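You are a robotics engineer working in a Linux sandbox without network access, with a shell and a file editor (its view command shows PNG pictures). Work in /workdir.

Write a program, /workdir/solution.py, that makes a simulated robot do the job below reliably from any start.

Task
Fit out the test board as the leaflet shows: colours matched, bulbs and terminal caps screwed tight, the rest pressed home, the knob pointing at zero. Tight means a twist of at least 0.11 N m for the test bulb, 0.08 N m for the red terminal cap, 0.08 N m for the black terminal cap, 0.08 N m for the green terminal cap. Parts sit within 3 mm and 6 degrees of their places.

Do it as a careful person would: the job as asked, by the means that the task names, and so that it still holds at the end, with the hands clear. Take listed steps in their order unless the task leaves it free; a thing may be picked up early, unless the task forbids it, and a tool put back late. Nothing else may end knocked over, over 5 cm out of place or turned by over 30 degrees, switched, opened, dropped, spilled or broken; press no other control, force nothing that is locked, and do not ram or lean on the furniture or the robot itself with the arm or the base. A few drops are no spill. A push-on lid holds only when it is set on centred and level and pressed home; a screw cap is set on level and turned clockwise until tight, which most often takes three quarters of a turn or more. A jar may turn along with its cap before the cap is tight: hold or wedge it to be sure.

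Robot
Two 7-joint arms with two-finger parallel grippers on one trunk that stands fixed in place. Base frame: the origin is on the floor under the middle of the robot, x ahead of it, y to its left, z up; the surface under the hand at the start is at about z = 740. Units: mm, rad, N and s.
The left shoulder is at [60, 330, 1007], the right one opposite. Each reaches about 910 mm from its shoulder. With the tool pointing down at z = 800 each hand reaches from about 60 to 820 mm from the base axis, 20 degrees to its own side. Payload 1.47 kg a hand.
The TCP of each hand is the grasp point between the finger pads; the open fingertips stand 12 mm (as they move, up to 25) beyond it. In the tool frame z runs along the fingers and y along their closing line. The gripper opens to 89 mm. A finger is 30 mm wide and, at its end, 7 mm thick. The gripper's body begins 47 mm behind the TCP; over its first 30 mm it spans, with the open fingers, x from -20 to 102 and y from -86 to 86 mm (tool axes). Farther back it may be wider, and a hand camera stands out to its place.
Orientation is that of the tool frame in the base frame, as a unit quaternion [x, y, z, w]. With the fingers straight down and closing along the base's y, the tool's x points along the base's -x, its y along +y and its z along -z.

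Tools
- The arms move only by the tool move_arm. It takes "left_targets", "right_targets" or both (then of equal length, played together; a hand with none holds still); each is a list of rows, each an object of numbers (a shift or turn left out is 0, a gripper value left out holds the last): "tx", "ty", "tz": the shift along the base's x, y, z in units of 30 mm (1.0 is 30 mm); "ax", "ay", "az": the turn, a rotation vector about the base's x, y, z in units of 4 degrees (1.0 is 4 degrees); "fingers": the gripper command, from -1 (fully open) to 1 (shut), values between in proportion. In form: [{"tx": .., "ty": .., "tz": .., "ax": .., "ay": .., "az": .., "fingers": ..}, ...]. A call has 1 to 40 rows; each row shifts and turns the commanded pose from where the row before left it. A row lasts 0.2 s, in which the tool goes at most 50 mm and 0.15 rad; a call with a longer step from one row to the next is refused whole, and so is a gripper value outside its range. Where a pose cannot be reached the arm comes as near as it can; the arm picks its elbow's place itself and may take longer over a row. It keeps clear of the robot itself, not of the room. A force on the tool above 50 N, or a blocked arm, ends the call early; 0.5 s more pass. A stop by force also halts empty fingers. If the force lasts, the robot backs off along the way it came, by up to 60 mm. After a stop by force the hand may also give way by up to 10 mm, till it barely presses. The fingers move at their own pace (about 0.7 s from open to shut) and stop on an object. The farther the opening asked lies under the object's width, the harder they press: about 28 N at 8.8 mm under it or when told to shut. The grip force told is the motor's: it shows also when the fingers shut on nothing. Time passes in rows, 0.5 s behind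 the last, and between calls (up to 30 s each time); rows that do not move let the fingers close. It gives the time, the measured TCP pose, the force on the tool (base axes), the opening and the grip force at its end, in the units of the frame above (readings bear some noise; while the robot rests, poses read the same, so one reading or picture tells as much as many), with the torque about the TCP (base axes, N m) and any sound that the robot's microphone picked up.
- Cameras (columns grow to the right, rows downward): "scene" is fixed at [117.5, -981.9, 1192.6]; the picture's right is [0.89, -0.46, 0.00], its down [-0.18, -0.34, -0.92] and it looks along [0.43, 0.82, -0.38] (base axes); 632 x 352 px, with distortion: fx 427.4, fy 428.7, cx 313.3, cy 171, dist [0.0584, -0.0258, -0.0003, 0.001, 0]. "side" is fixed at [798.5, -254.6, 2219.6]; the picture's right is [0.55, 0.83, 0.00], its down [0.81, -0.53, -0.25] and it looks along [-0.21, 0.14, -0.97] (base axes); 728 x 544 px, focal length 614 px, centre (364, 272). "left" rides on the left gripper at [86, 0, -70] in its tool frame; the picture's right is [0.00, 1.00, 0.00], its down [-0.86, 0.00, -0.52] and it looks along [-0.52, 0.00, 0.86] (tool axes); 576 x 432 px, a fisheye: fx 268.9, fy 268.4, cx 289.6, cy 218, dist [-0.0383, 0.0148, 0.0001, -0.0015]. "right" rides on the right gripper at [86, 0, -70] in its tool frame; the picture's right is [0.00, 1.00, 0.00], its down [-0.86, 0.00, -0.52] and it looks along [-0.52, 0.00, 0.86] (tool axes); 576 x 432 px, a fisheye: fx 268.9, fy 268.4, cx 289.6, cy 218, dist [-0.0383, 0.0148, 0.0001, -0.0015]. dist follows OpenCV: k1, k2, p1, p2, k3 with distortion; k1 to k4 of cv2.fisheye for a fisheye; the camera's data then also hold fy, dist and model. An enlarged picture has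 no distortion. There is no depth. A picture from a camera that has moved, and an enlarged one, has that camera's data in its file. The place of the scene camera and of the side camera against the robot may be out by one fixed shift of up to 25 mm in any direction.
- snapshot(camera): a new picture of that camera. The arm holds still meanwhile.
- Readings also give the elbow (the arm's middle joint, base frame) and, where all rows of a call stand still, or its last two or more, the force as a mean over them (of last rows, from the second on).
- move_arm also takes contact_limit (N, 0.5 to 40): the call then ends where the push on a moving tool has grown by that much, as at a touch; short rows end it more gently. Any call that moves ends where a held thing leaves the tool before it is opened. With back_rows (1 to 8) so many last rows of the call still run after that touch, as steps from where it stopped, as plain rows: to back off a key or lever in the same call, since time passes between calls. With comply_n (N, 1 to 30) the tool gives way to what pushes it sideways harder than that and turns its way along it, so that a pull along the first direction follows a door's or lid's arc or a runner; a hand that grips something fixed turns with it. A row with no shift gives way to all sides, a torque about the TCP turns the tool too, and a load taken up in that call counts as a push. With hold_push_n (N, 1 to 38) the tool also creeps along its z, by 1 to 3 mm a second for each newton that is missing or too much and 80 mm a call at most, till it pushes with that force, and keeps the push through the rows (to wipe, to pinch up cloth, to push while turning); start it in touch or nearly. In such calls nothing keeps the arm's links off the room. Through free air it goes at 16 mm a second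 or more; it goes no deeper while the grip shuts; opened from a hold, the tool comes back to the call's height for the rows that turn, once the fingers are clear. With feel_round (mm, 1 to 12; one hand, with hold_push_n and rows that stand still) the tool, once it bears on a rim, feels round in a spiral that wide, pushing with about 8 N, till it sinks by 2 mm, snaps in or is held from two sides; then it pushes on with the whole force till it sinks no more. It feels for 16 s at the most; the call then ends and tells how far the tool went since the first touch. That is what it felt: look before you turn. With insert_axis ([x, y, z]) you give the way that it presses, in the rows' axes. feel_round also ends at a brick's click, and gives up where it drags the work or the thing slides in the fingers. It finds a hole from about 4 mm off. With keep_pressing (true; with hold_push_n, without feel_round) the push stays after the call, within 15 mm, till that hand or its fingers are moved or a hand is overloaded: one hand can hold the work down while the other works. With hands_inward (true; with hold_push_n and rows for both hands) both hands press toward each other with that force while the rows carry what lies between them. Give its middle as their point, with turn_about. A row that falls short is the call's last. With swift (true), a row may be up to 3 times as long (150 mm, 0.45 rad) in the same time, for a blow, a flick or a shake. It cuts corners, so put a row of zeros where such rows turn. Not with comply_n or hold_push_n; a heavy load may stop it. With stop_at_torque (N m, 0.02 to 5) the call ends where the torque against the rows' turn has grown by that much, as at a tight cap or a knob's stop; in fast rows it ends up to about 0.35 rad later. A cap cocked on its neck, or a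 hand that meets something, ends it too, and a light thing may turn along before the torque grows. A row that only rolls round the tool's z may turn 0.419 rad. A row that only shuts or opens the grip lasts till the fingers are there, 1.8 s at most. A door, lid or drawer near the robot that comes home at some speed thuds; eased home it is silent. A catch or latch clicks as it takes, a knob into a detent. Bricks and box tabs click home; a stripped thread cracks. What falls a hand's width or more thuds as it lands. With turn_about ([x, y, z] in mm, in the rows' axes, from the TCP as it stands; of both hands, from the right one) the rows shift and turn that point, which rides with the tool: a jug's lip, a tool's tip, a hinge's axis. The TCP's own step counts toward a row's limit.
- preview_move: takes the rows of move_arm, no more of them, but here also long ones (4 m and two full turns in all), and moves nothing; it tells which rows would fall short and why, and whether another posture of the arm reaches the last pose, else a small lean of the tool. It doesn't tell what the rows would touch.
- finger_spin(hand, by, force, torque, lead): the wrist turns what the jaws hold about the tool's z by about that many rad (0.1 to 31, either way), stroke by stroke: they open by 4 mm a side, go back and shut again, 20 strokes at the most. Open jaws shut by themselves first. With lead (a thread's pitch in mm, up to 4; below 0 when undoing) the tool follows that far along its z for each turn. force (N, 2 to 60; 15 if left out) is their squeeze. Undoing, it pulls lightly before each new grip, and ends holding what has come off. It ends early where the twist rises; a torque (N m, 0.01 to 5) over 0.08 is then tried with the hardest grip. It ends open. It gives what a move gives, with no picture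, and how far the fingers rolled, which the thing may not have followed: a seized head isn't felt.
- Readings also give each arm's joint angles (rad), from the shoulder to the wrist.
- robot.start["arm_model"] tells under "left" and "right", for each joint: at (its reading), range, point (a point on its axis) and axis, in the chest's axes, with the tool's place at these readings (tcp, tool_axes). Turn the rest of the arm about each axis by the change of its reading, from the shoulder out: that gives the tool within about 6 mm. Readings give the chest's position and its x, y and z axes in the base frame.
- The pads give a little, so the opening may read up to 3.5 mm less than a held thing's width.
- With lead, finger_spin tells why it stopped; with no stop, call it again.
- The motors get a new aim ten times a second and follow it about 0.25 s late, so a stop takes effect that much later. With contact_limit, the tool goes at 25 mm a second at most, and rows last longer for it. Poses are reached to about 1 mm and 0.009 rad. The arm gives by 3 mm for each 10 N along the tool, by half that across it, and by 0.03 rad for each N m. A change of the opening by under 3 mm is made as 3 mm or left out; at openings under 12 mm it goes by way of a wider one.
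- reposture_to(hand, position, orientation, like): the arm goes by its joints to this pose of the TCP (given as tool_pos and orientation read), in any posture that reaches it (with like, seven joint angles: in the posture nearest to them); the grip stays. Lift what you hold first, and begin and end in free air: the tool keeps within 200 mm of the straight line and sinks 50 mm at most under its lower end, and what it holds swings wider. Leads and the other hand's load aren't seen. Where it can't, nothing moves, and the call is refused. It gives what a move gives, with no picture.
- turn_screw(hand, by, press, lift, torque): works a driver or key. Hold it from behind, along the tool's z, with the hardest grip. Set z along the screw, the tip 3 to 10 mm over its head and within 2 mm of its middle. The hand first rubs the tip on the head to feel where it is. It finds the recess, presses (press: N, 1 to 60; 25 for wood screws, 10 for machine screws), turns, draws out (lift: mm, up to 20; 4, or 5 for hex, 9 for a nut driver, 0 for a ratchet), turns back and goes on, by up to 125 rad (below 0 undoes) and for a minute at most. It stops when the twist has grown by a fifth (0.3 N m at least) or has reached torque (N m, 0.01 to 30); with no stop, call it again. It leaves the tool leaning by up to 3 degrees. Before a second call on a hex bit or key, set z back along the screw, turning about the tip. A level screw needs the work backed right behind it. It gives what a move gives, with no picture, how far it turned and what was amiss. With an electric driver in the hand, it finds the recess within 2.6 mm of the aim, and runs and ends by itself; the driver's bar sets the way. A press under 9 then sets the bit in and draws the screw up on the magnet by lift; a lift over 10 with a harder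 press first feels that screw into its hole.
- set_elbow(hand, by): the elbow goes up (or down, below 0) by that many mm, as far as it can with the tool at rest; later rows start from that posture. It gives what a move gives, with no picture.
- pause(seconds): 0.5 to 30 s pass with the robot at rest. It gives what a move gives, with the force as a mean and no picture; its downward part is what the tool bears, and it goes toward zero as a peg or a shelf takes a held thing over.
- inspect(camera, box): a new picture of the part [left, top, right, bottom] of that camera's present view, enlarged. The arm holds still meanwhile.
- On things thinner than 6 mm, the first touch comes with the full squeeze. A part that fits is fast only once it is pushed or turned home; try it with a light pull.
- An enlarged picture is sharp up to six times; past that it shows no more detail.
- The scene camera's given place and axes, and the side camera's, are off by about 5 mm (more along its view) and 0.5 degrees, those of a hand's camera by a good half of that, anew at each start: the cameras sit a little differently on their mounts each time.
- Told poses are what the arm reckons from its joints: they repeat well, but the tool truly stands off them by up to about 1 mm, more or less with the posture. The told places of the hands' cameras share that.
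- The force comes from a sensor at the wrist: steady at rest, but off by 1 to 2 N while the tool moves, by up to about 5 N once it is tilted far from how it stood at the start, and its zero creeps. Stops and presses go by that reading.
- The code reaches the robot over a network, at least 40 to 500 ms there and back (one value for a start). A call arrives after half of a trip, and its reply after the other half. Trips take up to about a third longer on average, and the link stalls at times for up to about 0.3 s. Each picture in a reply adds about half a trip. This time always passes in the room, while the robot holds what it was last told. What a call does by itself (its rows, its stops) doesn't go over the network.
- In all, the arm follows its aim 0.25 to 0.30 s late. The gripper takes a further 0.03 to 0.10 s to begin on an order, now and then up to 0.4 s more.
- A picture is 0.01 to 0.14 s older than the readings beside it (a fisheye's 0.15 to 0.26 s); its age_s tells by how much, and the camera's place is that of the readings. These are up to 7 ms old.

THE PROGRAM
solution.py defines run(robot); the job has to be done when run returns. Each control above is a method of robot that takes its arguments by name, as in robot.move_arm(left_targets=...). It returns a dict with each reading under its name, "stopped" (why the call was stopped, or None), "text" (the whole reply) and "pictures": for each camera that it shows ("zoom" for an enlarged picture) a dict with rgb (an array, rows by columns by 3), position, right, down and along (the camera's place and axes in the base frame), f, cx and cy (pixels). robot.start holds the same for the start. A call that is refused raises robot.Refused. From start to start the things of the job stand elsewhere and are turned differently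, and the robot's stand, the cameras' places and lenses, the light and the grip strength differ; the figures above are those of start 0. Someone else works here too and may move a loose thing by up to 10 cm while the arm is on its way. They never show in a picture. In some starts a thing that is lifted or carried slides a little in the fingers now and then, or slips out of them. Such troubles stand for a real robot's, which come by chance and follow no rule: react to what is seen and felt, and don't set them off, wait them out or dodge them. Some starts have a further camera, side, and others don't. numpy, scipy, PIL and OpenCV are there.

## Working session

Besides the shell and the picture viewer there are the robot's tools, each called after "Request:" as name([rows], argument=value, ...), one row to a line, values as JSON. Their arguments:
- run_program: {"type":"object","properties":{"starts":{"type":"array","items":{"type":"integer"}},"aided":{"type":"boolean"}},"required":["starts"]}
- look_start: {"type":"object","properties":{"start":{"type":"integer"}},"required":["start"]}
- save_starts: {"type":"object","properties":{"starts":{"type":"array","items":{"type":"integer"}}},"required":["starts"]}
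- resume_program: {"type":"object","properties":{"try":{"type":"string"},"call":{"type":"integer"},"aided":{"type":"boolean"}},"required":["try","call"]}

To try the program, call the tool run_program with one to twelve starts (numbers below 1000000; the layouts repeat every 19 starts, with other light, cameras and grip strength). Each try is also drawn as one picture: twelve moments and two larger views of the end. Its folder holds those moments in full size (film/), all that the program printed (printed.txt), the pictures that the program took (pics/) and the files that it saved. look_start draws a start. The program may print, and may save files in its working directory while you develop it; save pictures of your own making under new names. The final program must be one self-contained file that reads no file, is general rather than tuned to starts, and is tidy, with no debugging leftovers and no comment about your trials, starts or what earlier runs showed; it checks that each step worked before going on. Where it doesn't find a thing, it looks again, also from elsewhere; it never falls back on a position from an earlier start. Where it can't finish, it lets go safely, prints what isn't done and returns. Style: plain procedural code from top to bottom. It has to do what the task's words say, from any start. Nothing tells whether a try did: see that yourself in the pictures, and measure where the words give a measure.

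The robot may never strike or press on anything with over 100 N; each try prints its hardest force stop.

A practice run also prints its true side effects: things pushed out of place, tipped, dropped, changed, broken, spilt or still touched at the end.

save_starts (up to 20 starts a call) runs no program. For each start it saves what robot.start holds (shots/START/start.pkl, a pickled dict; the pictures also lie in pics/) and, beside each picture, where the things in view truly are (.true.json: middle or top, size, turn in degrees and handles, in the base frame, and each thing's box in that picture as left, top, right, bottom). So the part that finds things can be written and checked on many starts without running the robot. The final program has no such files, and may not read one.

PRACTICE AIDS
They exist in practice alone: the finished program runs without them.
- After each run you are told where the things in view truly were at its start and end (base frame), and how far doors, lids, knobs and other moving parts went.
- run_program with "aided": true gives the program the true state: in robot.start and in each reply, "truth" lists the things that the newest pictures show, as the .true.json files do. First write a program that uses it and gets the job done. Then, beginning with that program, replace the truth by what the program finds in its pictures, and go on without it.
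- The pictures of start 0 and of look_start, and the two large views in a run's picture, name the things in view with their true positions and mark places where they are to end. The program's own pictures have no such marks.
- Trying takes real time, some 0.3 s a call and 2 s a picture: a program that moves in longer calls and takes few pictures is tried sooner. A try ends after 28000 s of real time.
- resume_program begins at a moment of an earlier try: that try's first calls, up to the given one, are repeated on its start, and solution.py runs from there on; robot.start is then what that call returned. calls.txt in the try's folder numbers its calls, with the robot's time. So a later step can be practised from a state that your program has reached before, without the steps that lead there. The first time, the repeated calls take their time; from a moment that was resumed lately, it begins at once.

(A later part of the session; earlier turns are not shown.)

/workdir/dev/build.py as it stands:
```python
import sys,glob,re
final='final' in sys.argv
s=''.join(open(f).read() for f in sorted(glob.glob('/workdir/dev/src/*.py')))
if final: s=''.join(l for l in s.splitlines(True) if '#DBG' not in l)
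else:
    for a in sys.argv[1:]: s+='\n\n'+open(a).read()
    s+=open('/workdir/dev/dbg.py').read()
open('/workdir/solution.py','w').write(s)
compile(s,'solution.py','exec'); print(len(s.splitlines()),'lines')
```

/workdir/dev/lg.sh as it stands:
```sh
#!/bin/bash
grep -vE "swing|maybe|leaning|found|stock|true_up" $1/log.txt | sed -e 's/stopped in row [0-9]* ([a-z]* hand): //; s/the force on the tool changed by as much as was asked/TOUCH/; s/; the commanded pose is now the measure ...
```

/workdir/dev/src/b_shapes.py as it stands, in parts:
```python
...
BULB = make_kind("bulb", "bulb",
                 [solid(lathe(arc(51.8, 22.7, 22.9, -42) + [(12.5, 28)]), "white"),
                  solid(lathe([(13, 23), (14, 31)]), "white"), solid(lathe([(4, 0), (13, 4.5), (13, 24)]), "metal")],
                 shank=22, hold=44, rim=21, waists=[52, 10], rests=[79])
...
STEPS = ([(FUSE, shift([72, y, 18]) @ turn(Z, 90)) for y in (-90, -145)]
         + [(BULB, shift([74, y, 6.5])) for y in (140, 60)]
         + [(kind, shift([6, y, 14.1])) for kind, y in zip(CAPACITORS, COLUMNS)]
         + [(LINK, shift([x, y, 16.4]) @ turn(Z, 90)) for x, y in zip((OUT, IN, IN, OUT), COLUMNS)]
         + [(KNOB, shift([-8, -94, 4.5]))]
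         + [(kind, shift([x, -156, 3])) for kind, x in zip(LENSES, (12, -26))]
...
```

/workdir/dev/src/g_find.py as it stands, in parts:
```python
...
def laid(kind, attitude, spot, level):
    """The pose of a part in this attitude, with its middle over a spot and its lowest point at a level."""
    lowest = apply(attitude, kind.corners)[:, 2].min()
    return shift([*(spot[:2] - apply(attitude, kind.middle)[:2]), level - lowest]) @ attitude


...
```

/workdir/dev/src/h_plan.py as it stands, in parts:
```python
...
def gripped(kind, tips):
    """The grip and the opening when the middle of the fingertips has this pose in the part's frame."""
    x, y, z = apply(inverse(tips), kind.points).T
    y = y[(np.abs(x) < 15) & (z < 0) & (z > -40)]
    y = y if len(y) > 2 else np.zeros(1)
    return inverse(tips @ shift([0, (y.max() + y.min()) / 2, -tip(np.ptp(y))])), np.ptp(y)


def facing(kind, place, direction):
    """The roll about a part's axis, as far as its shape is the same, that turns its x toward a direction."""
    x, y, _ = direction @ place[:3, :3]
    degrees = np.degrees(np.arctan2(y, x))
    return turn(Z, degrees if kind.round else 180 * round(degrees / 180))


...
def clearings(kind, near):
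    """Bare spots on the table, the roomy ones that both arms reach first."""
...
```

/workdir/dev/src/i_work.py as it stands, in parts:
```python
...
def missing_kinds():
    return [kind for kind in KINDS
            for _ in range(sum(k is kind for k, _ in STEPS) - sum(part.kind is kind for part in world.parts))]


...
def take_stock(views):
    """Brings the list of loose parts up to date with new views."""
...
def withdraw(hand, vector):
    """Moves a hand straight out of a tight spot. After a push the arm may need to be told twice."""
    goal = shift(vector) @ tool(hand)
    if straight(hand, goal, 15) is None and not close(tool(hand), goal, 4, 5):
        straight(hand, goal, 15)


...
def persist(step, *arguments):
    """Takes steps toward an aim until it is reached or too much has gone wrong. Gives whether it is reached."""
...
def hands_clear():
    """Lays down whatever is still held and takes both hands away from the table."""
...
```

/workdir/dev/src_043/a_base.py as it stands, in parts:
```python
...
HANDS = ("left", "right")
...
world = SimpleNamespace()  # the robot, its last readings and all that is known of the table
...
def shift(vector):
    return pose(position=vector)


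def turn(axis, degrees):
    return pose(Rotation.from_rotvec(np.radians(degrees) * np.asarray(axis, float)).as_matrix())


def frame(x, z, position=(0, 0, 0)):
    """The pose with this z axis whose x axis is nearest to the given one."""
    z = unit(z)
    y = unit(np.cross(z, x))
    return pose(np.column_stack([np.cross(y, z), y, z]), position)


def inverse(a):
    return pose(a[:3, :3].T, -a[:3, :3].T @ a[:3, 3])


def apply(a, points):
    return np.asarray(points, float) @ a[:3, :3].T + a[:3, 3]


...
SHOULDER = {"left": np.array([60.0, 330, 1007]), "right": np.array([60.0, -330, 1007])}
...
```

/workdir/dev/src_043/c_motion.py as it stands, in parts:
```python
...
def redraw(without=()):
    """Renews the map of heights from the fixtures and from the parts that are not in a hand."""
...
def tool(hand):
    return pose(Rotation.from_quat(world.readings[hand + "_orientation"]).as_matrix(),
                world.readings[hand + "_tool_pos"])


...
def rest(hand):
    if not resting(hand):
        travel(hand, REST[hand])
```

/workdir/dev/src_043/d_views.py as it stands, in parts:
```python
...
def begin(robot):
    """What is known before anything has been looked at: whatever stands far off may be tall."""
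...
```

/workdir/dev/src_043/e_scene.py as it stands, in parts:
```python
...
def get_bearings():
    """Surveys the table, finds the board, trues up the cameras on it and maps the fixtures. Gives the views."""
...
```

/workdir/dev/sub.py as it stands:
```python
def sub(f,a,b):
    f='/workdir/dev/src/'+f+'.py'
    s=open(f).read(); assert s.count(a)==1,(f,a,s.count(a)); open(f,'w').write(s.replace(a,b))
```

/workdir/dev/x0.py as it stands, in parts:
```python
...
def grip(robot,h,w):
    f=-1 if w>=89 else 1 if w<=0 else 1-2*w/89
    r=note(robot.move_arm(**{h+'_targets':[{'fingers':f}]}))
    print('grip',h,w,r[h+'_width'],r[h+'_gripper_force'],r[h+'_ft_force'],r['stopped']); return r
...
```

View /workdir/runs/044_start315/film.png

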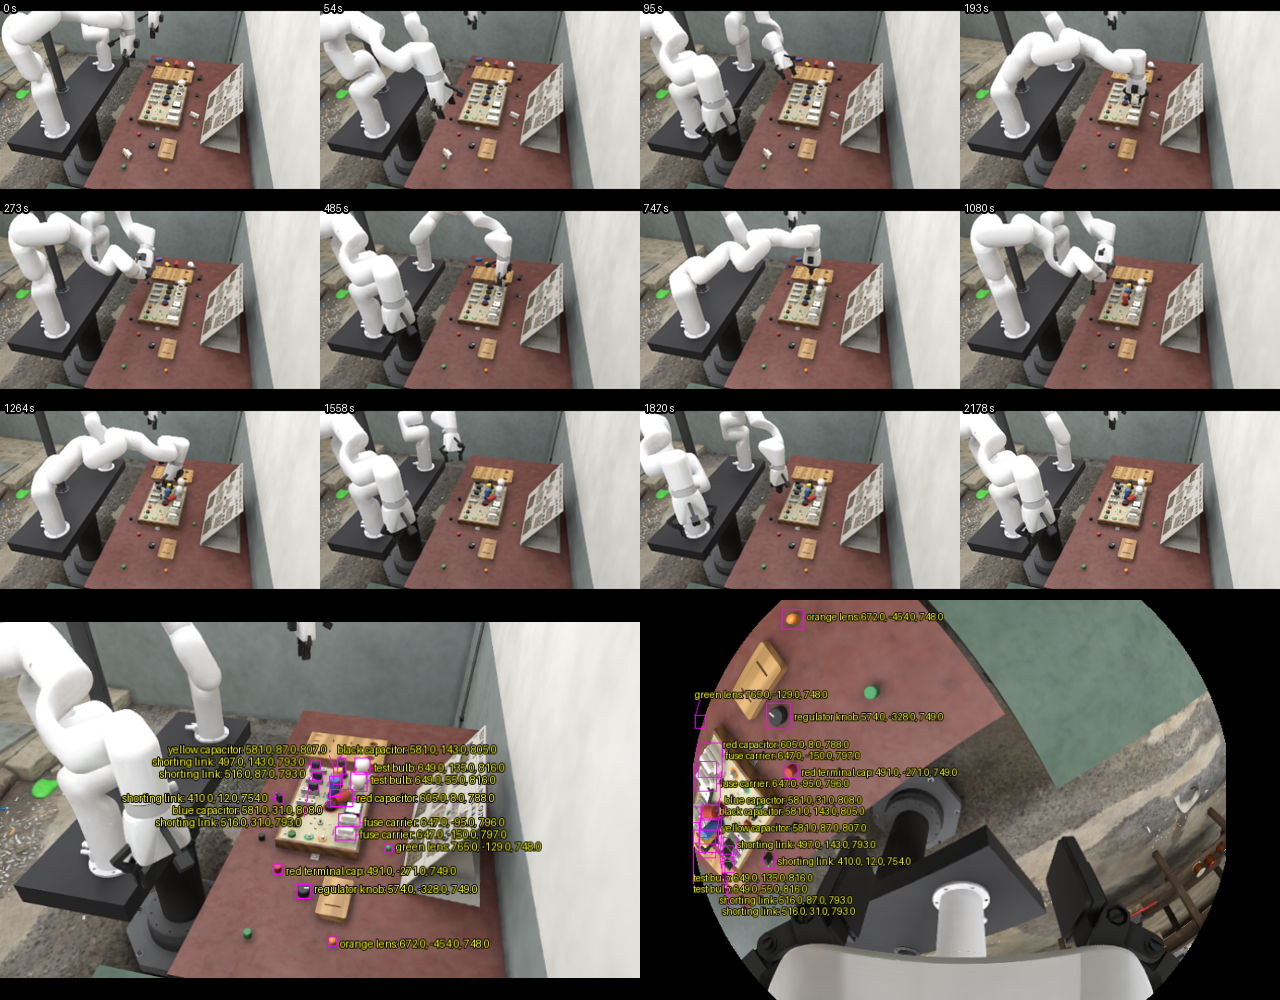

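```bash
cd /workdir/dev; python3 - <<'E'
from sub import sub
sub('h_plan','''def facing(kind, place, direction):
    """The roll about a part's axis, as far as its shape is the same, that turns its x toward a direction."""
    x, y, _ = direction @ place[:3, :3]
    degrees = np.degrees(np.arctan2(y, x))
    return turn(Z, degrees if kind.round else 180 * round(degrees / 180))
''','''def facing(kind, place, direction, step=180):
    """The roll about a part's axis, in whole steps unless it is round, that turns its x toward a direction."""
    x, y, _ = direction @ place[:3, :3]
    degrees = np.degrees(np.arctan2(y, x))
    return turn(Z, degrees if kind.round else step * round(degrees / step))
''')
sub('h_plan','''12 if kind.round else 180 if use in ("side", "foot") else 90)]''','''12 if kind.round else 180 if use == "foot" else 90)]''')
sub('i_work','''    part = world.held[giver]
    return part.grip[giver] @ facing(part.kind, part.grip[giver], -Z if part.use == "side" else X)
''','''    part, grip = world.held[giver], world.held[giver].grip[giver]
    return grip @ (facing(part.kind, grip, -Z, 90) if part.use == "side" else facing(part.kind, grip, X))
''')
sub('i_work','''    grip, width = gripped(part.kind, tips)
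    return tool(giver) @ own @ inverse(grip), width
''','''    grip, width = gripped(part.kind, inverse(part.grip[giver]) @ own @ tips)
    return tool(giver) @ part.grip[giver] @ inverse(grip), width
''')
E
cd ..; python3 dev/build.py; cat /tmp/odd.py; export OMP_NUM_THREADS=1; (python3 /tmp/odd.py 11 > /tmp/o1.txt 2>&1 &) ; time python3 /tmp/odd.py 3; cat /tmp/o1.txt
```

```text
2445 lines
import sys; sys.path.insert(0,'/workdir/dev')
from topview import *
import time
from scipy.spatial import ConvexHull
X,Y,Z=S.X,S.Y,S.Z
def short(g):
    if g is None: return 'NONE'
    if g.use=='drag': return 'drag'
    T=S.squared(g.part)@g.tool
    return f"{g.hand[0]}{g.use}{g.cost:.0f}/t{np.degrees(np.arccos(min(1,-T[2,2]))):.0f}/w{g.width:.0f}"
t=S.turn
cases=[(S.LINK,'narrow',t(X,90)),(S.LINK,'top',t(X,180)),(S.LINK,'pins+edge',t(Y,70)),
 (S.FUSE,'top',t(X,180)),(S.FUSE,'blades+edge',t(Y,47)),(S.FUSE,'end',t(X,90)),(S.FUSE,'end2',t(X,112)),(S.FUSE,'side90',t(Y,90)),
 (S.CAPACITORS[0],'top',t(X,180)),(S.CAPACITORS[3],'top',t(X,180)),
 (S.BULB,'top',t(X,180)),(S.KNOB,'top',t(X,180)),(S.KNOB,'side',t(X,90)),(S.LENSES[0],'top',t(X,180)),(S.LENSES[0],'side',t(X,90)),(S.LENSES[0],'147',t(X,147)),(S.CAPS[0],'top',t(X,180)),(S.CAPS[2],'side',t(X,90))]
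n=int(sys.argv[1]); load_scene(n); rng=np.random.default_rng(n)
print(W.table_top, W.board[:3,3])
for kind,name,att in cases:
    W.parts=[]; S.redraw(); W.steps=list(S.STEPS)
    spots=S.clearings(kind,np.array([400,0,0.])); out=[]; t0=time.time()
    for k in (0,12,30):
        p=S.SimpleNamespace(kind=kind,pose=S.laid(kind,t(Z,rng.uniform(0,360))@att,spots[min(k,len(spots)-1)],W.table),fit=1,grip={},done=False,setbacks=0)
        W.parts=[p]; S.redraw(); g=S.choose_grasp(kind); s=str(S.middle(p)[:2].round())+short(g)
        if g is not None and g.use=='carry':
            grip=S.grip_of(g); W.parts=[]; S.redraw(); h=(kind,g.hand,grip,g.width,S.middle(p))
            b=S.better_place(*h)
            s+=' ->better' if b is not None else ' ->ANY'+str(S.any_place(*h)[2,:3].round(2))
        out.append(s)
    print(kind.name,name,round(time.time()-t0),' | '.join(out),flush=True)
[[ 296.   -704.    739.66]
 [ 296.    494.    739.66]
 [ 994.   -704.    739.66]
 [ 994.    494.    739.66]] [ 525.   -104.68  771.66]
link narrow 0 [364.  -4.]rside8/t0/w12 | [ 364. -256.]lside8/t0/w12 | [ 336. -228.]lside8/t0/w12
link top 0 [364.  -4.]rfoot8/t0/w29 | [ 364. -256.]lfoot8/t0/w29 | [ 336. -228.]lfoot8/t0/w29
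link pins+edge 5 [364.  -4.]lcarry121/t4/w29 ->ANY[-0.91  0.    0.41] | [ 364. -256.]lcarry121/t4/w29 ->ANY[-0.91  0.    0.41] | [ 336. -228.]lcarry28/t20/w29 ->better
fuse top 0 [350.  -4.]lfoot8/t0/w54 | [364. 108.]lfoot16/t0/w54 | [ 378. -228.]lfoot8/t0/w54
fuse blades+edge 3 [350.  -4.]raxial14/t47/w42 | [364. 108.]raxial13/t47/w42 | [ 378. -228.]drag
fuse end 1 [350.  -4.]lside8/t0/w24 | [364. 108.]lside10/t0/w24 | [ 378. -228.]lcarry122/t0/w24 ->ANY[ 0.71  0.71 -0.  ]
fuse end2 1 [350.  -4.]lside15/t22/w24 | [364. 108.]lside15/t22/w24 | [ 378. -228.]lside23/t12/w24
fuse side90 2 [350.  -4.]lside8/t0/w54 | [364. 108.]lside9/t0/w54 | [ 378. -228.]lcarry130/t0/w36 ->ANY[-1.  0.  0.]
black capacitor top 0 [350.  -4.]lfoot8/t0/w25 | [364. 108.]rfoot8/t0/w25 | [ 378. -228.]lfoot11/t0/w25
red capacitor top 0 [350.  -4.]lfoot8/t0/w32 | [364. 108.]rfoot8/t0/w32 | [420. 374.]lfoot12/t0/w32
bulb top 0 [350.  -4.]lfoot8/t0/w26 | [364. 108.]rfoot8/t0/w26 | [420. 374.]lfoot11/t0/w26
knob top 0 [364.  -4.]lfoot8/t0/w32 | [ 364. -228.]lfoot8/t0/w32 | [476. 108.]lfoot8/t0/w32
knob side 1 [364.  -4.]lside8/t0/w32 | [ 364. -228.]lside8/t0/w32 | [476. 108.]rcarry27/t0/w19 ->better
orange lens top 0 [364.  -4.]lfoot8/t0/w17 | [ 364. -228.]lfoot8/t0/w17 | [ 336. -172.]lfoot8/t0/w17
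orange lens side 0 [364.  -4.]lside8/t0/w17 | [ 364. -228.]lside11/t0/w17 | [ 336. -172.]lside8/t0/w17
orange lens 147 0 [364.  -4.]lfoot18/t33/w17 | [ 364. -228.]lfoot19/t33/w17 | [ 336. -172.]lfoot16/t33/w17
red terminal cap top 0 [364.  -4.]rfoot8/t0/w19 | [ 364. -228.]lfoot8/t0/w19 | [ 336. -172.]lfoot8/t0/w19
green terminal cap side 0 [364.  -4.]rside8/t0/w19 | [ 364. -228.]lside8/t0/w19 | [ 336. -172.]lside8/t0/w19
[[ 344.   -604.    739.91]
 [ 344.    594.    739.91]
 [1042.   -604.    739.91]
 [1042.    594.    739.91]] [574.84  -4.86 771.91]
link narrow 2 [406.  -4.]rside8/t0/w12 | [ 406. -172.]lside7/t0/w12 | [434. 136.]lcarry122/t0/w12 ->ANY[0.26 0.97 0.  ]
link top 1 [406.  -4.]lfoot8/t0/w29 | [ 406. -172.]lfoot8/t0/w29 | [434. 136.]lfoot24/t0/w29
link pins+edge 4 [406.  -4.]rcarry121/t4/w29 ->ANY[-0.91  0.    0.41] | [ 406. -172.]rcarry121/t4/w29 ->ANY[-0.91  0.    0.41] | [434. 136.]rcarry28/t8/w29 ->better
fuse top 0 [406.  -4.]lfoot8/t0/w54 | [ 406. -172.]lfoot8/t0/w54 | [378.  -4.]lfoot8/t0/w54
fuse blades+edge 3 [406.  -4.]rcarry121/t5/w54 ->ANY[-0.67  0.    0.74] | [ 406. -172.]raxial14/t47/w42 | [378.  -4.]rcarry121/t5/w54 ->ANY[-0.67  0.    0.74]
fuse end 0 [406.  -4.]lside8/t0/w24 | [ 406. -172.]lside7/t0/w24 | [378.  -4.]lside7/t0/w24
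fuse end2 0 [406.  -4.]lside14/t22/w24 | [ 406. -172.]lside13/t22/w24 | [378.  -4.]lside14/t22/w24
fuse side90 0 [406.  -4.]lside8/t0/w54 | [ 406. -172.]lside8/t0/w54 | [378.  -4.]lside7/t0/w54
black capacitor top 0 [406.  -4.]rfoot8/t0/w25 | [ 406. -172.]lfoot8/t0/w25 | [378.  -4.]rfoot8/t0/w25
red capacitor top 0 [406.  -4.]lfoot8/t0/w32 | [406. 164.]rfoot9/t0/w32 | [ 434. -326.]rfoot10/t0/w32
bulb top 0 [406.  -4.]rfoot8/t0/w26 | [406. 164.]rfoot8/t0/w26 | [ 434. -326.]rfoot10/t0/w26
knob top 0 [406.  -4.]lfoot8/t0/w32 | [ 406. -172.]lfoot8/t0/w32 | [ 406. -256.]lfoot8/t0/w32
knob side 0 [406.  -4.]lside7/t0/w32 | [ 406. -172.]lside8/t0/w32 | [ 406. -256.]lside8/t0/w32
orange lens top 0 [420.  -4.]lfoot8/t0/w17 | [ 420. -172.]lfoot8/t0/w17 | [ 406. -228.]lfoot8/t0/w17
orange lens side 0 [420.  -4.]lside8/t0/w17 | [ 420. -172.]lside8/t0/w17 | [ 406. -228.]lside8/t0/w17
orange lens 147 3 [420.  -4.]lcarry20/t3/w17 ->better | [ 420. -172.]lfoot17/t33/w17 | [ 406. -228.]lfoot17/t33/w17
red terminal cap top 0 [420.  -4.]lfoot8/t0/w19 | [ 420. -172.]lfoot8/t0/w19 | [ 406. -228.]lfoot8/t0/w19
real	0m18.525s
user	0m18.015s
sys	0m0.232s
```

```bash
cd /workdir/dev; python3 - <<'E'
from sub import sub
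sub('h_plan','''    """A pose on the bare table where a hand can leave a part so gripped, leaning toward one of its rests."""''',
'''    """A pose on or just over the bare table where a hand can leave a part so gripped, leaning toward a rest."""''')
sub('h_plan','''    for lean, spot in product(sorted(leans, key=fall), clearings(kind, near)):
        own = laid(kind, frame([*(spot - SHOULDER[hand][:2]), 0], -Z) @ lean @ grip, spot, world.table)
''','''    for lean, lift, spot in product(sorted(leans, key=fall), (0,) if kind is BULB else (0, 10), clearings(kind, near)):
        own = laid(kind, frame([*(spot - SHOULDER[hand][:2]), 0], -Z) @ lean @ grip, spot, world.table + lift)
''')
sub('i_work','''    lowest = apply(tool(hand) @ part.grip[hand], part.kind.corners)[:, 2].min()
    place = shift((world.table - lowest - 2) * Z) @ tool(hand)
''','''    now, wanted = (apply(there, part.kind.corners)[:, 2].min() for there in (tool(hand) @ part.grip[hand], own))
    place = shift((wanted - now - 2) * Z) @ tool(hand)
''')
E
cd ..; python3 dev/build.py; export OMP_NUM_THREADS=1; (python3 /tmp/odd.py 11 > /tmp/o1.txt 2>&1 &) ; python3 /tmp/odd.py 3 | grep ANY; sleep 3; grep ANY /tmp/o1.txt
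cat > dev/e10.py <<'E'
COUNT, UNTIL = 10, 12
_find_board = find_board


def seat_parts():
    world.parts = [SimpleNamespace(kind=k, pose=world.board @ s, fit=1, grip={}, done=True, setbacks=0) for k, s in STEPS[:COUNT]]
    redraw()


def find_board(views):
    _find_board(views)
    seat_parts()


def run(robot):
    shots = {h: robot.snapshot(camera=h) for h in HANDS}
    robot.start.update(shots["right"])
    robot.start["pictures"] = {h: shots[h]["pictures"][h] for h in HANDS}
    begin(robot)
    for hand in HANDS:
        if tool(hand)[2, 3] < 950:
            withdraw(hand, 100 * Z)
    views = get_bearings()
    seat_parts()
    world.steps = STEPS[COUNT:]
    take_stock(views)
    world.survey_due = bool(missing_kinds())
    for _ in range(UNTIL - COUNT):
        if not persist(advance, world.steps[0][0]):
            world.not_done.append(world.steps[0][0].name)
        world.steps.pop(0)
    hands_clear()
    print(world.not_done)
E
python3 dev/build.py dev/e10.py
```

```text
2445 lines
link pins+edge 5 [364.  -4.]lcarry121/t4/w29 ->ANY[-0.99  0.    0.16] | [ 364. -256.]lcarry121/t4/w29 ->ANY[-0.99  0.    0.16] | [ 336. -228.]lcarry28/t20/w29 ->better
fuse end 1 [350.  -4.]lside8/t0/w24 | [364. 108.]lside10/t0/w24 | [ 378. -228.]lcarry122/t0/w24 ->ANY[ 0.87  0.5  -0.  ]
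fuse side90 2 [350.  -4.]lside8/t0/w54 | [364. 108.]lside9/t0/w54 | [ 378. -228.]lcarry130/t0/w36 ->ANY[-0.97  0.   -0.26]
link narrow 2 [406.  -4.]rside8/t0/w12 | [ 406. -172.]lside7/t0/w12 | [434. 136.]lcarry122/t0/w12 ->ANY[0.87 0.5  0.  ]
link pins+edge 4 [406.  -4.]rcarry121/t4/w29 ->ANY[-0.99  0.    0.16] | [ 406. -172.]rcarry121/t4/w29 ->ANY[-0.99  0.    0.16] | [434. 136.]rcarry28/t8/w29 ->better
fuse blades+edge 3 [406.  -4.]rcarry121/t5/w54 ->ANY[-0.98  0.   -0.21] | [ 406. -172.]raxial14/t47/w42 | [378.  -4.]rcarry121/t5/w54 ->ANY[-0.95  0.    0.31]
2480 lines
```

Request:
resume_program(try="043_start315", call=591)

```text
start 315: the program ran to its end; ended at 1586 s after 248 calls; force stops 0; side effects: none; picture: runs/045_start315/film.png
truly, at the start (base frame, mm): test bulb middle [684.0, 473.0, 759.0], turned -114.0 degrees; test bulb middle [633.0, 231.0, 758.0], turned -149.0 degrees; fuse carrier middle [760.0, -61.0, 752.0], turned 63.0 degrees; fuse carrier middle [471.0, -407.0, 752.0], turned 51.0 degrees; black capacitor middle [756.0, 337.0, 752.0], turned -100.0 degrees; shorting link middle [426.0, 205.0, 746.0], turned 15.0 degrees; yellow capacitor middle [503.0, 452.0, 753.0], turned -53.0 degrees; shorting link middle [367.0, 408.0, 746.0], turned -130.0 degrees; blue capacitor middle [418.0, 509.0, 755.0], turned 32.0 degrees; shorting link middle [762.0, 139.0, 746.0], turned 5.0 degrees; red capacitor middle [568.0, 480.0, 756.0], turned -89.0 degrees; shorting link middle [415.0, 418.0, 746.0], turned 43.0 degrees; regulator knob middle [574.0, -328.0, 749.0], turned -78.0 degrees; orange lens middle [672.0, -454.0, 748.0], turned -162.0 degrees; green lens middle [765.0, -129.0, 748.0], turned 153.0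 degrees; red terminal cap middle [491.0, -271.0, 749.0], turned -47.0 degrees
truly, at the end (base frame, mm): test bulb middle [649.0, 135.0, 816.0], turned -96.0 degrees; test bulb middle [649.0, 55.0, 816.0], turned -13.0 degrees; fuse carrier middle [647.0, -150.0, 797.0], turned 90.0 degrees; fuse carrier middle [647.0, -95.0, 796.0], turned 90.0 degrees; black capacitor middle [581.0, 143.0, 805.0], turned 90.0 degrees; shorting link middle [497.0, 143.0, 793.0], turned -90.0 degrees; yellow capacitor middle [581.0, 87.0, 807.0], turned 90.0 degrees; shorting link middle [516.0, 31.0, 793.0], turned 90.0 degrees; blue capacitor middle [581.0, 31.0, 808.0], turned 90.0 degrees; shorting link middle [516.0, 87.0, 793.0], turned -90.0 degrees; red capacitor middle [581.0, -25.0, 810.0], turned 90.0 degrees; shorting link middle [498.0, -25.0, 793.0], turned -90.0 degrees; regulator knob middle [574.0, -328.0, 749.0], turned -78.0 degrees; orange lens middle [672.0, -454.0, 748.0], turned -162.0 degrees; green lens middle [765.0, -129.0, 748.0], turned 153.0 degrees; red terminal cap middle [491.0, -271.0, 749.0], turned -47.0 degrees
Setback: the link had to be left to find its own rest
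[]
cpu 47
```

```bash
cd /workdir; bash dev/lg.sh runs/045_start315 | grep -vE "pins|bore|examine|cl5" | cut -c1-170 | head -60
```

```text
[50 1247] table 344.00 1048.00 -606.00 594.00 leaflet [ 814.03 -264. 832.12 154. ] racks [array([564., 332., 280., 160.]), array([ 659., -334., 74., 120.])]
[76 1294] table 344.00 1042.00 -602.00 594.00 leaflet [ 809.13 -262. 827.9 152. ] racks [array([563., 331., 282., 162.]), array([ 655., -332., 74., 120.])]
[125 1382] table 344.00 1010.00 -602.00 594.00 leaflet [ 807.68 -262. 827.74 154. ] racks [array([565., 331., 282., 162.]), array([ 654., -332., 76., 120.])]
[125 1382] PICK link left rough [548.22 12.7 786.98] cost 23.89 z [-0. 0. -1.] w 14.77 28.77
[128 1396] hover link fit 0.59 0.73 moved [ 0.6 -0.31 0.01] [ 0.19 0.06 -1.15]
[132 1403] grip link left 1 fit 0.20 foot moved [ 0.65 0. -0.03] turned [-0. 3.59 0. ] 
[132 1403] PUT link left [408.85 34.22 759.88] z [ 0.56 0.66 -0.5 ]
[135 1407] grip link left 1 fit 0.22 foot moved [0.73 0. 2.3 ] turned [-0. 2.49 -0. ] SLID
[136 1412] left {cl4} [375. 34.1 776.6] F [0.0, -0.5, -0.4] w 12.00 
[138 1415] SETBACK the link had to be left to find its own rest 
[145 1422] PICK link left side [406.77 38.55 746.05] cost 8.80 z [ 0. -0. -1.] w 29.00 47.00
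[148 1427] hover link fit 1.17 1.50 moved [-1.07 0.02 -0.08] [-0.24 -0.27 0.11]
[151 1435] PASS link left side
[156 1442] grip link left 2 fit 0.97 foot moved [ 2.08 -0.14 -0.25] turned [ 0.03 -1.01 -0.15] SLID
[162 1451] grip link right 2 fit 1.17 foot moved [ 0.27 0.03 -0.47] turned [-0.04 0.57 -0. ] 
[162 1451] SET link right [515.76 31.72 788.1 ] cost 0.18
[165 1456] grip link right 1 fit 0.94 foot moved [-0.36 0. -0.16] turned [-0. -0.1 -0. ] 
[166 1459] over [-0.06 -0.13 14.69]
[167 1461] sink 2.50 [ 0.04 0.07 14.49] F [-0.1 0.1 0.1] []
[168 1462] sink 2.50 [ 0.24 0.17 13.99] F [-0.4 -0.4 2.6] []
[169 1463] sink 4.00 [-0.56 -0.93 8.69] F [2.6 0.9 0.3] []
[170 1464] sink 2.50 [-0.16 -0.23 5.49] F [-0.1 -0.9 -0.1] []
[171 1466] sink 2.50 [ 0.04 -0.33 4.09] F [ 0.2 -0.7 0.9] []
[172 1467] sink 2.50 [ 0.24 -0.33 4.09] F [-1.4 -1.7 5.3] []
[173 1468] sink 4.00 [-0.26 -0.63 3.99] F [ 0.6 -0.7 9.2] []
[174 1469] sink 4.00 [-0.36 -0.73 3.89] F [ 0.5 -0.3 14. ] []
[175 1470] eased [-0.46 -0.53 4.09] F [0.1 0.2 0.2] []
[176 1470] grip link right 1 fit 0.86 foot moved [-1.15 -0. 0.42] turned [-0. -1.77 -0. ] 
[176 1470] sits 1.59 (np.float64(0.6444808460325019), np.float64(0.09381056679165634))
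[180 1478] right {cl4} [516.2 32.7 836.3] F [-0.3, 0.0, 0.1] w 0.00 TOUCH
[180 1478] touch at 1.44 []
[181 1479] sink 4.00 [-0.3 -0.2 5.34] F [0.5 0.5 4.5] []
[182 1480] sink 4.00 [ 0.1 -0.1 5.24] F [-0.6 -0.9 9.9] []
[183 1481] sink 4.00 [ 0.1 -0.1 5.14] F [-0.6 -0.5 15. ] []
[184 1482] sink 4.00 [-0.1 -0.2 5.04] F [-0.1 -1.1 20.4] []
[185 1484] sink 4.00 [ 0. -0.3 4.94] F [-0.5 -1.5 25.5] []
[186 1485] right {} [515.9 32. 835. ] F [-1.7, -1.1, 28.6] w 0.00 heard: snap
[186 1485] sink 4.00 [-0.3 -0.7 4.14] F [-1.4 -1.1 28.5] ['snap']
[187 1486] eased [-1. -1.7 4.34] F [-0.1 0.1 -0.2] ['snap']
[190 1489] seated link 1.26 [-0.45 -0.23 1.66] [ 0.02 -0.51 0.12]
[190 1489] PICK link left carry [414.46 418.19 746.1 ] cost 31.65 z [ 0. 0. -1.] w 34.00 52.00
[193 1492] hover link fit 1.15 1.42 moved [ 0.33 -0.19 -0.08] [ 0.01 -0.24 -0.64]
[197 1501] grip link left 1 fit 1.20 foot moved [-0.27 0. -0.59] turned [0. 0.43 0. ] 
[197 1501] PUT link left [408.5 182.33 745.7 ] z [-0. -0. -1.]
[200 1507] grip link left 1 fit 1.29 foot moved [-0.31 0. 0.02] turned [0. 0.15 0. ] 
[201 1511] left {cl4} [406.5 177.9 766.9] F [1.3, -0.1, 0.1] w 34.10 TOUCH
[203 1514] PICK link right side [406. 178. 745.7] cost 8.74 z [-0. -0. -1.] w 29.00 47.00
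[208 1522] hover link fit 1.15 1.48 moved [-0.42 -0.85 -0.01] [-0.02 -0.03 0.07]
[211 1530] PASS link right side
[216 1537] grip link right 2 fit 0.93 foot moved [ 0.18 0. -1.45] turned [ 0.06 -0.15 -0.11] 
[222 1547] grip link left 2 fit 1.09 foot moved [ 0.66 -0.18 0.61] turned [ 0.01 -0.27 -0.05] 
[222 1547] SET link left [496.58 -24.22 788.1 ] cost 0.18
[225 1552] grip link left 1 fit 0.79 foot moved [-1.85 0. -0.08] turned [-0. -3.15 0. ] 
[226 1555] over [-0.12 0.06 14.56]
[227 1556] sink 2.50 [-0.12 -0.04 15.76] F [ 0.1 -0.2 2.2] []
[228 1558] sink 4.00 [-0.22 -0.04 15.76] F [-0.5 0.5 8.3] []
[229 1559] sink 4.00 [-0.42 0.26 15.86] F [ 0.2 -0.3 13.1] []
[230 1560] eased [-0.62 0.26 15.76] F [0.3 0. 0.8] []
[231 1565] left {push10, feel2} [496.4 -24.6 828.1] F [1.1, -0.1, 1.1] w 28.90 went: [-0.1, -1.2, -10.8] | SANK
[231 1565] felt [-0.02 -1.44 2.66] []
```

```bash
cd /workdir; head -3 runs/044_start315/calls.txt; grep -nE " 15(29|3[01])\.[0-9] s" runs/044_start315/calls.txt; sed -i 's/^COUNT, UNTIL = .*/COUNT, UNTIL = 11, 12/' dev/e10.py; python3 dev/build.py dev/e10.py
```

```text
1 3.6 s reposture_to
2 7.5 s reposture_to
3 7.6 s inspect
803:803 1529.6 s move_arm
804:804 1531.0 s move_arm
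805:805 1531.0 s inspect
2480 lines
```

Request:
resume_program(try="044_start315", call=805)

```text
start 315: the program ran to its end; ended at 2125 s after 312 calls; force stops 0; side effects: none; picture: runs/046_start315/film.png
truly, at the start (base frame, mm): test bulb middle [684.0, 473.0, 759.0], turned -114.0 degrees; test bulb middle [633.0, 231.0, 758.0], turned -149.0 degrees; fuse carrier middle [760.0, -61.0, 752.0], turned 63.0 degrees; fuse carrier middle [471.0, -407.0, 752.0], turned 51.0 degrees; black capacitor middle [756.0, 337.0, 752.0], turned -100.0 degrees; shorting link middle [426.0, 205.0, 746.0], turned 15.0 degrees; yellow capacitor middle [503.0, 452.0, 753.0], turned -53.0 degrees; shorting link middle [367.0, 408.0, 746.0], turned -130.0 degrees; blue capacitor middle [418.0, 509.0, 755.0], turned 32.0 degrees; shorting link middle [762.0, 139.0, 746.0], turned 5.0 degrees; red capacitor middle [568.0, 480.0, 756.0], turned -89.0 degrees; shorting link middle [415.0, 418.0, 746.0], turned 43.0 degrees; regulator knob middle [574.0, -328.0, 749.0], turned -78.0 degrees; orange lens middle [672.0, -454.0, 748.0], turned -162.0 degrees; green lens middle [765.0, -129.0, 748.0], turned 153.0 degrees; red terminal cap middle [491.0, -271.0, 749.0], turned -47.0 degrees
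truly, at the end (base frame, mm): test bulb middle [649.0, 135.0, 816.0], turned -96.0 degrees; test bulb middle [649.0, 55.0, 816.0], turned -13.0 degrees; fuse carrier middle [647.0, -150.0, 797.0], turned 90.0 degrees; fuse carrier middle [647.0, -95.0, 796.0], turned 90.0 degrees; black capacitor middle [581.0, 143.0, 805.0], turned 90.0 degrees; shorting link middle [497.0, 143.0, 793.0], turned -90.0 degrees; yellow capacitor middle [581.0, 87.0, 807.0], turned 90.0 degrees; shorting link middle [498.0, -25.0, 793.0], turned 90.0 degrees; blue capacitor middle [581.0, 31.0, 808.0], turned 90.0 degrees; shorting link middle [516.0, 87.0, 793.0], turned -90.0 degrees; red capacitor middle [607.0, 7.0, 788.0], turned 145.0 degrees; shorting link middle [516.0, 31.0, 793.0], turned -90.0 degrees; regulator knob middle [574.0, -328.0, 749.0], turned -78.0 degrees; orange lens middle [672.0, -454.0, 748.0], turned -162.0 degrees; green lens middle [765.0, -129.0, 748.0], turned 153.0 degrees; red terminal cap middle [491.0, -271.0, 749.0], turned -47.0 degrees
Setback: the link had to be dragged free
Setback: the link had to be dragged free
Setback: the link is not where it was
Setback: the link is not where it was
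Setback: the link had to be dragged free
[]
cpu 152
```

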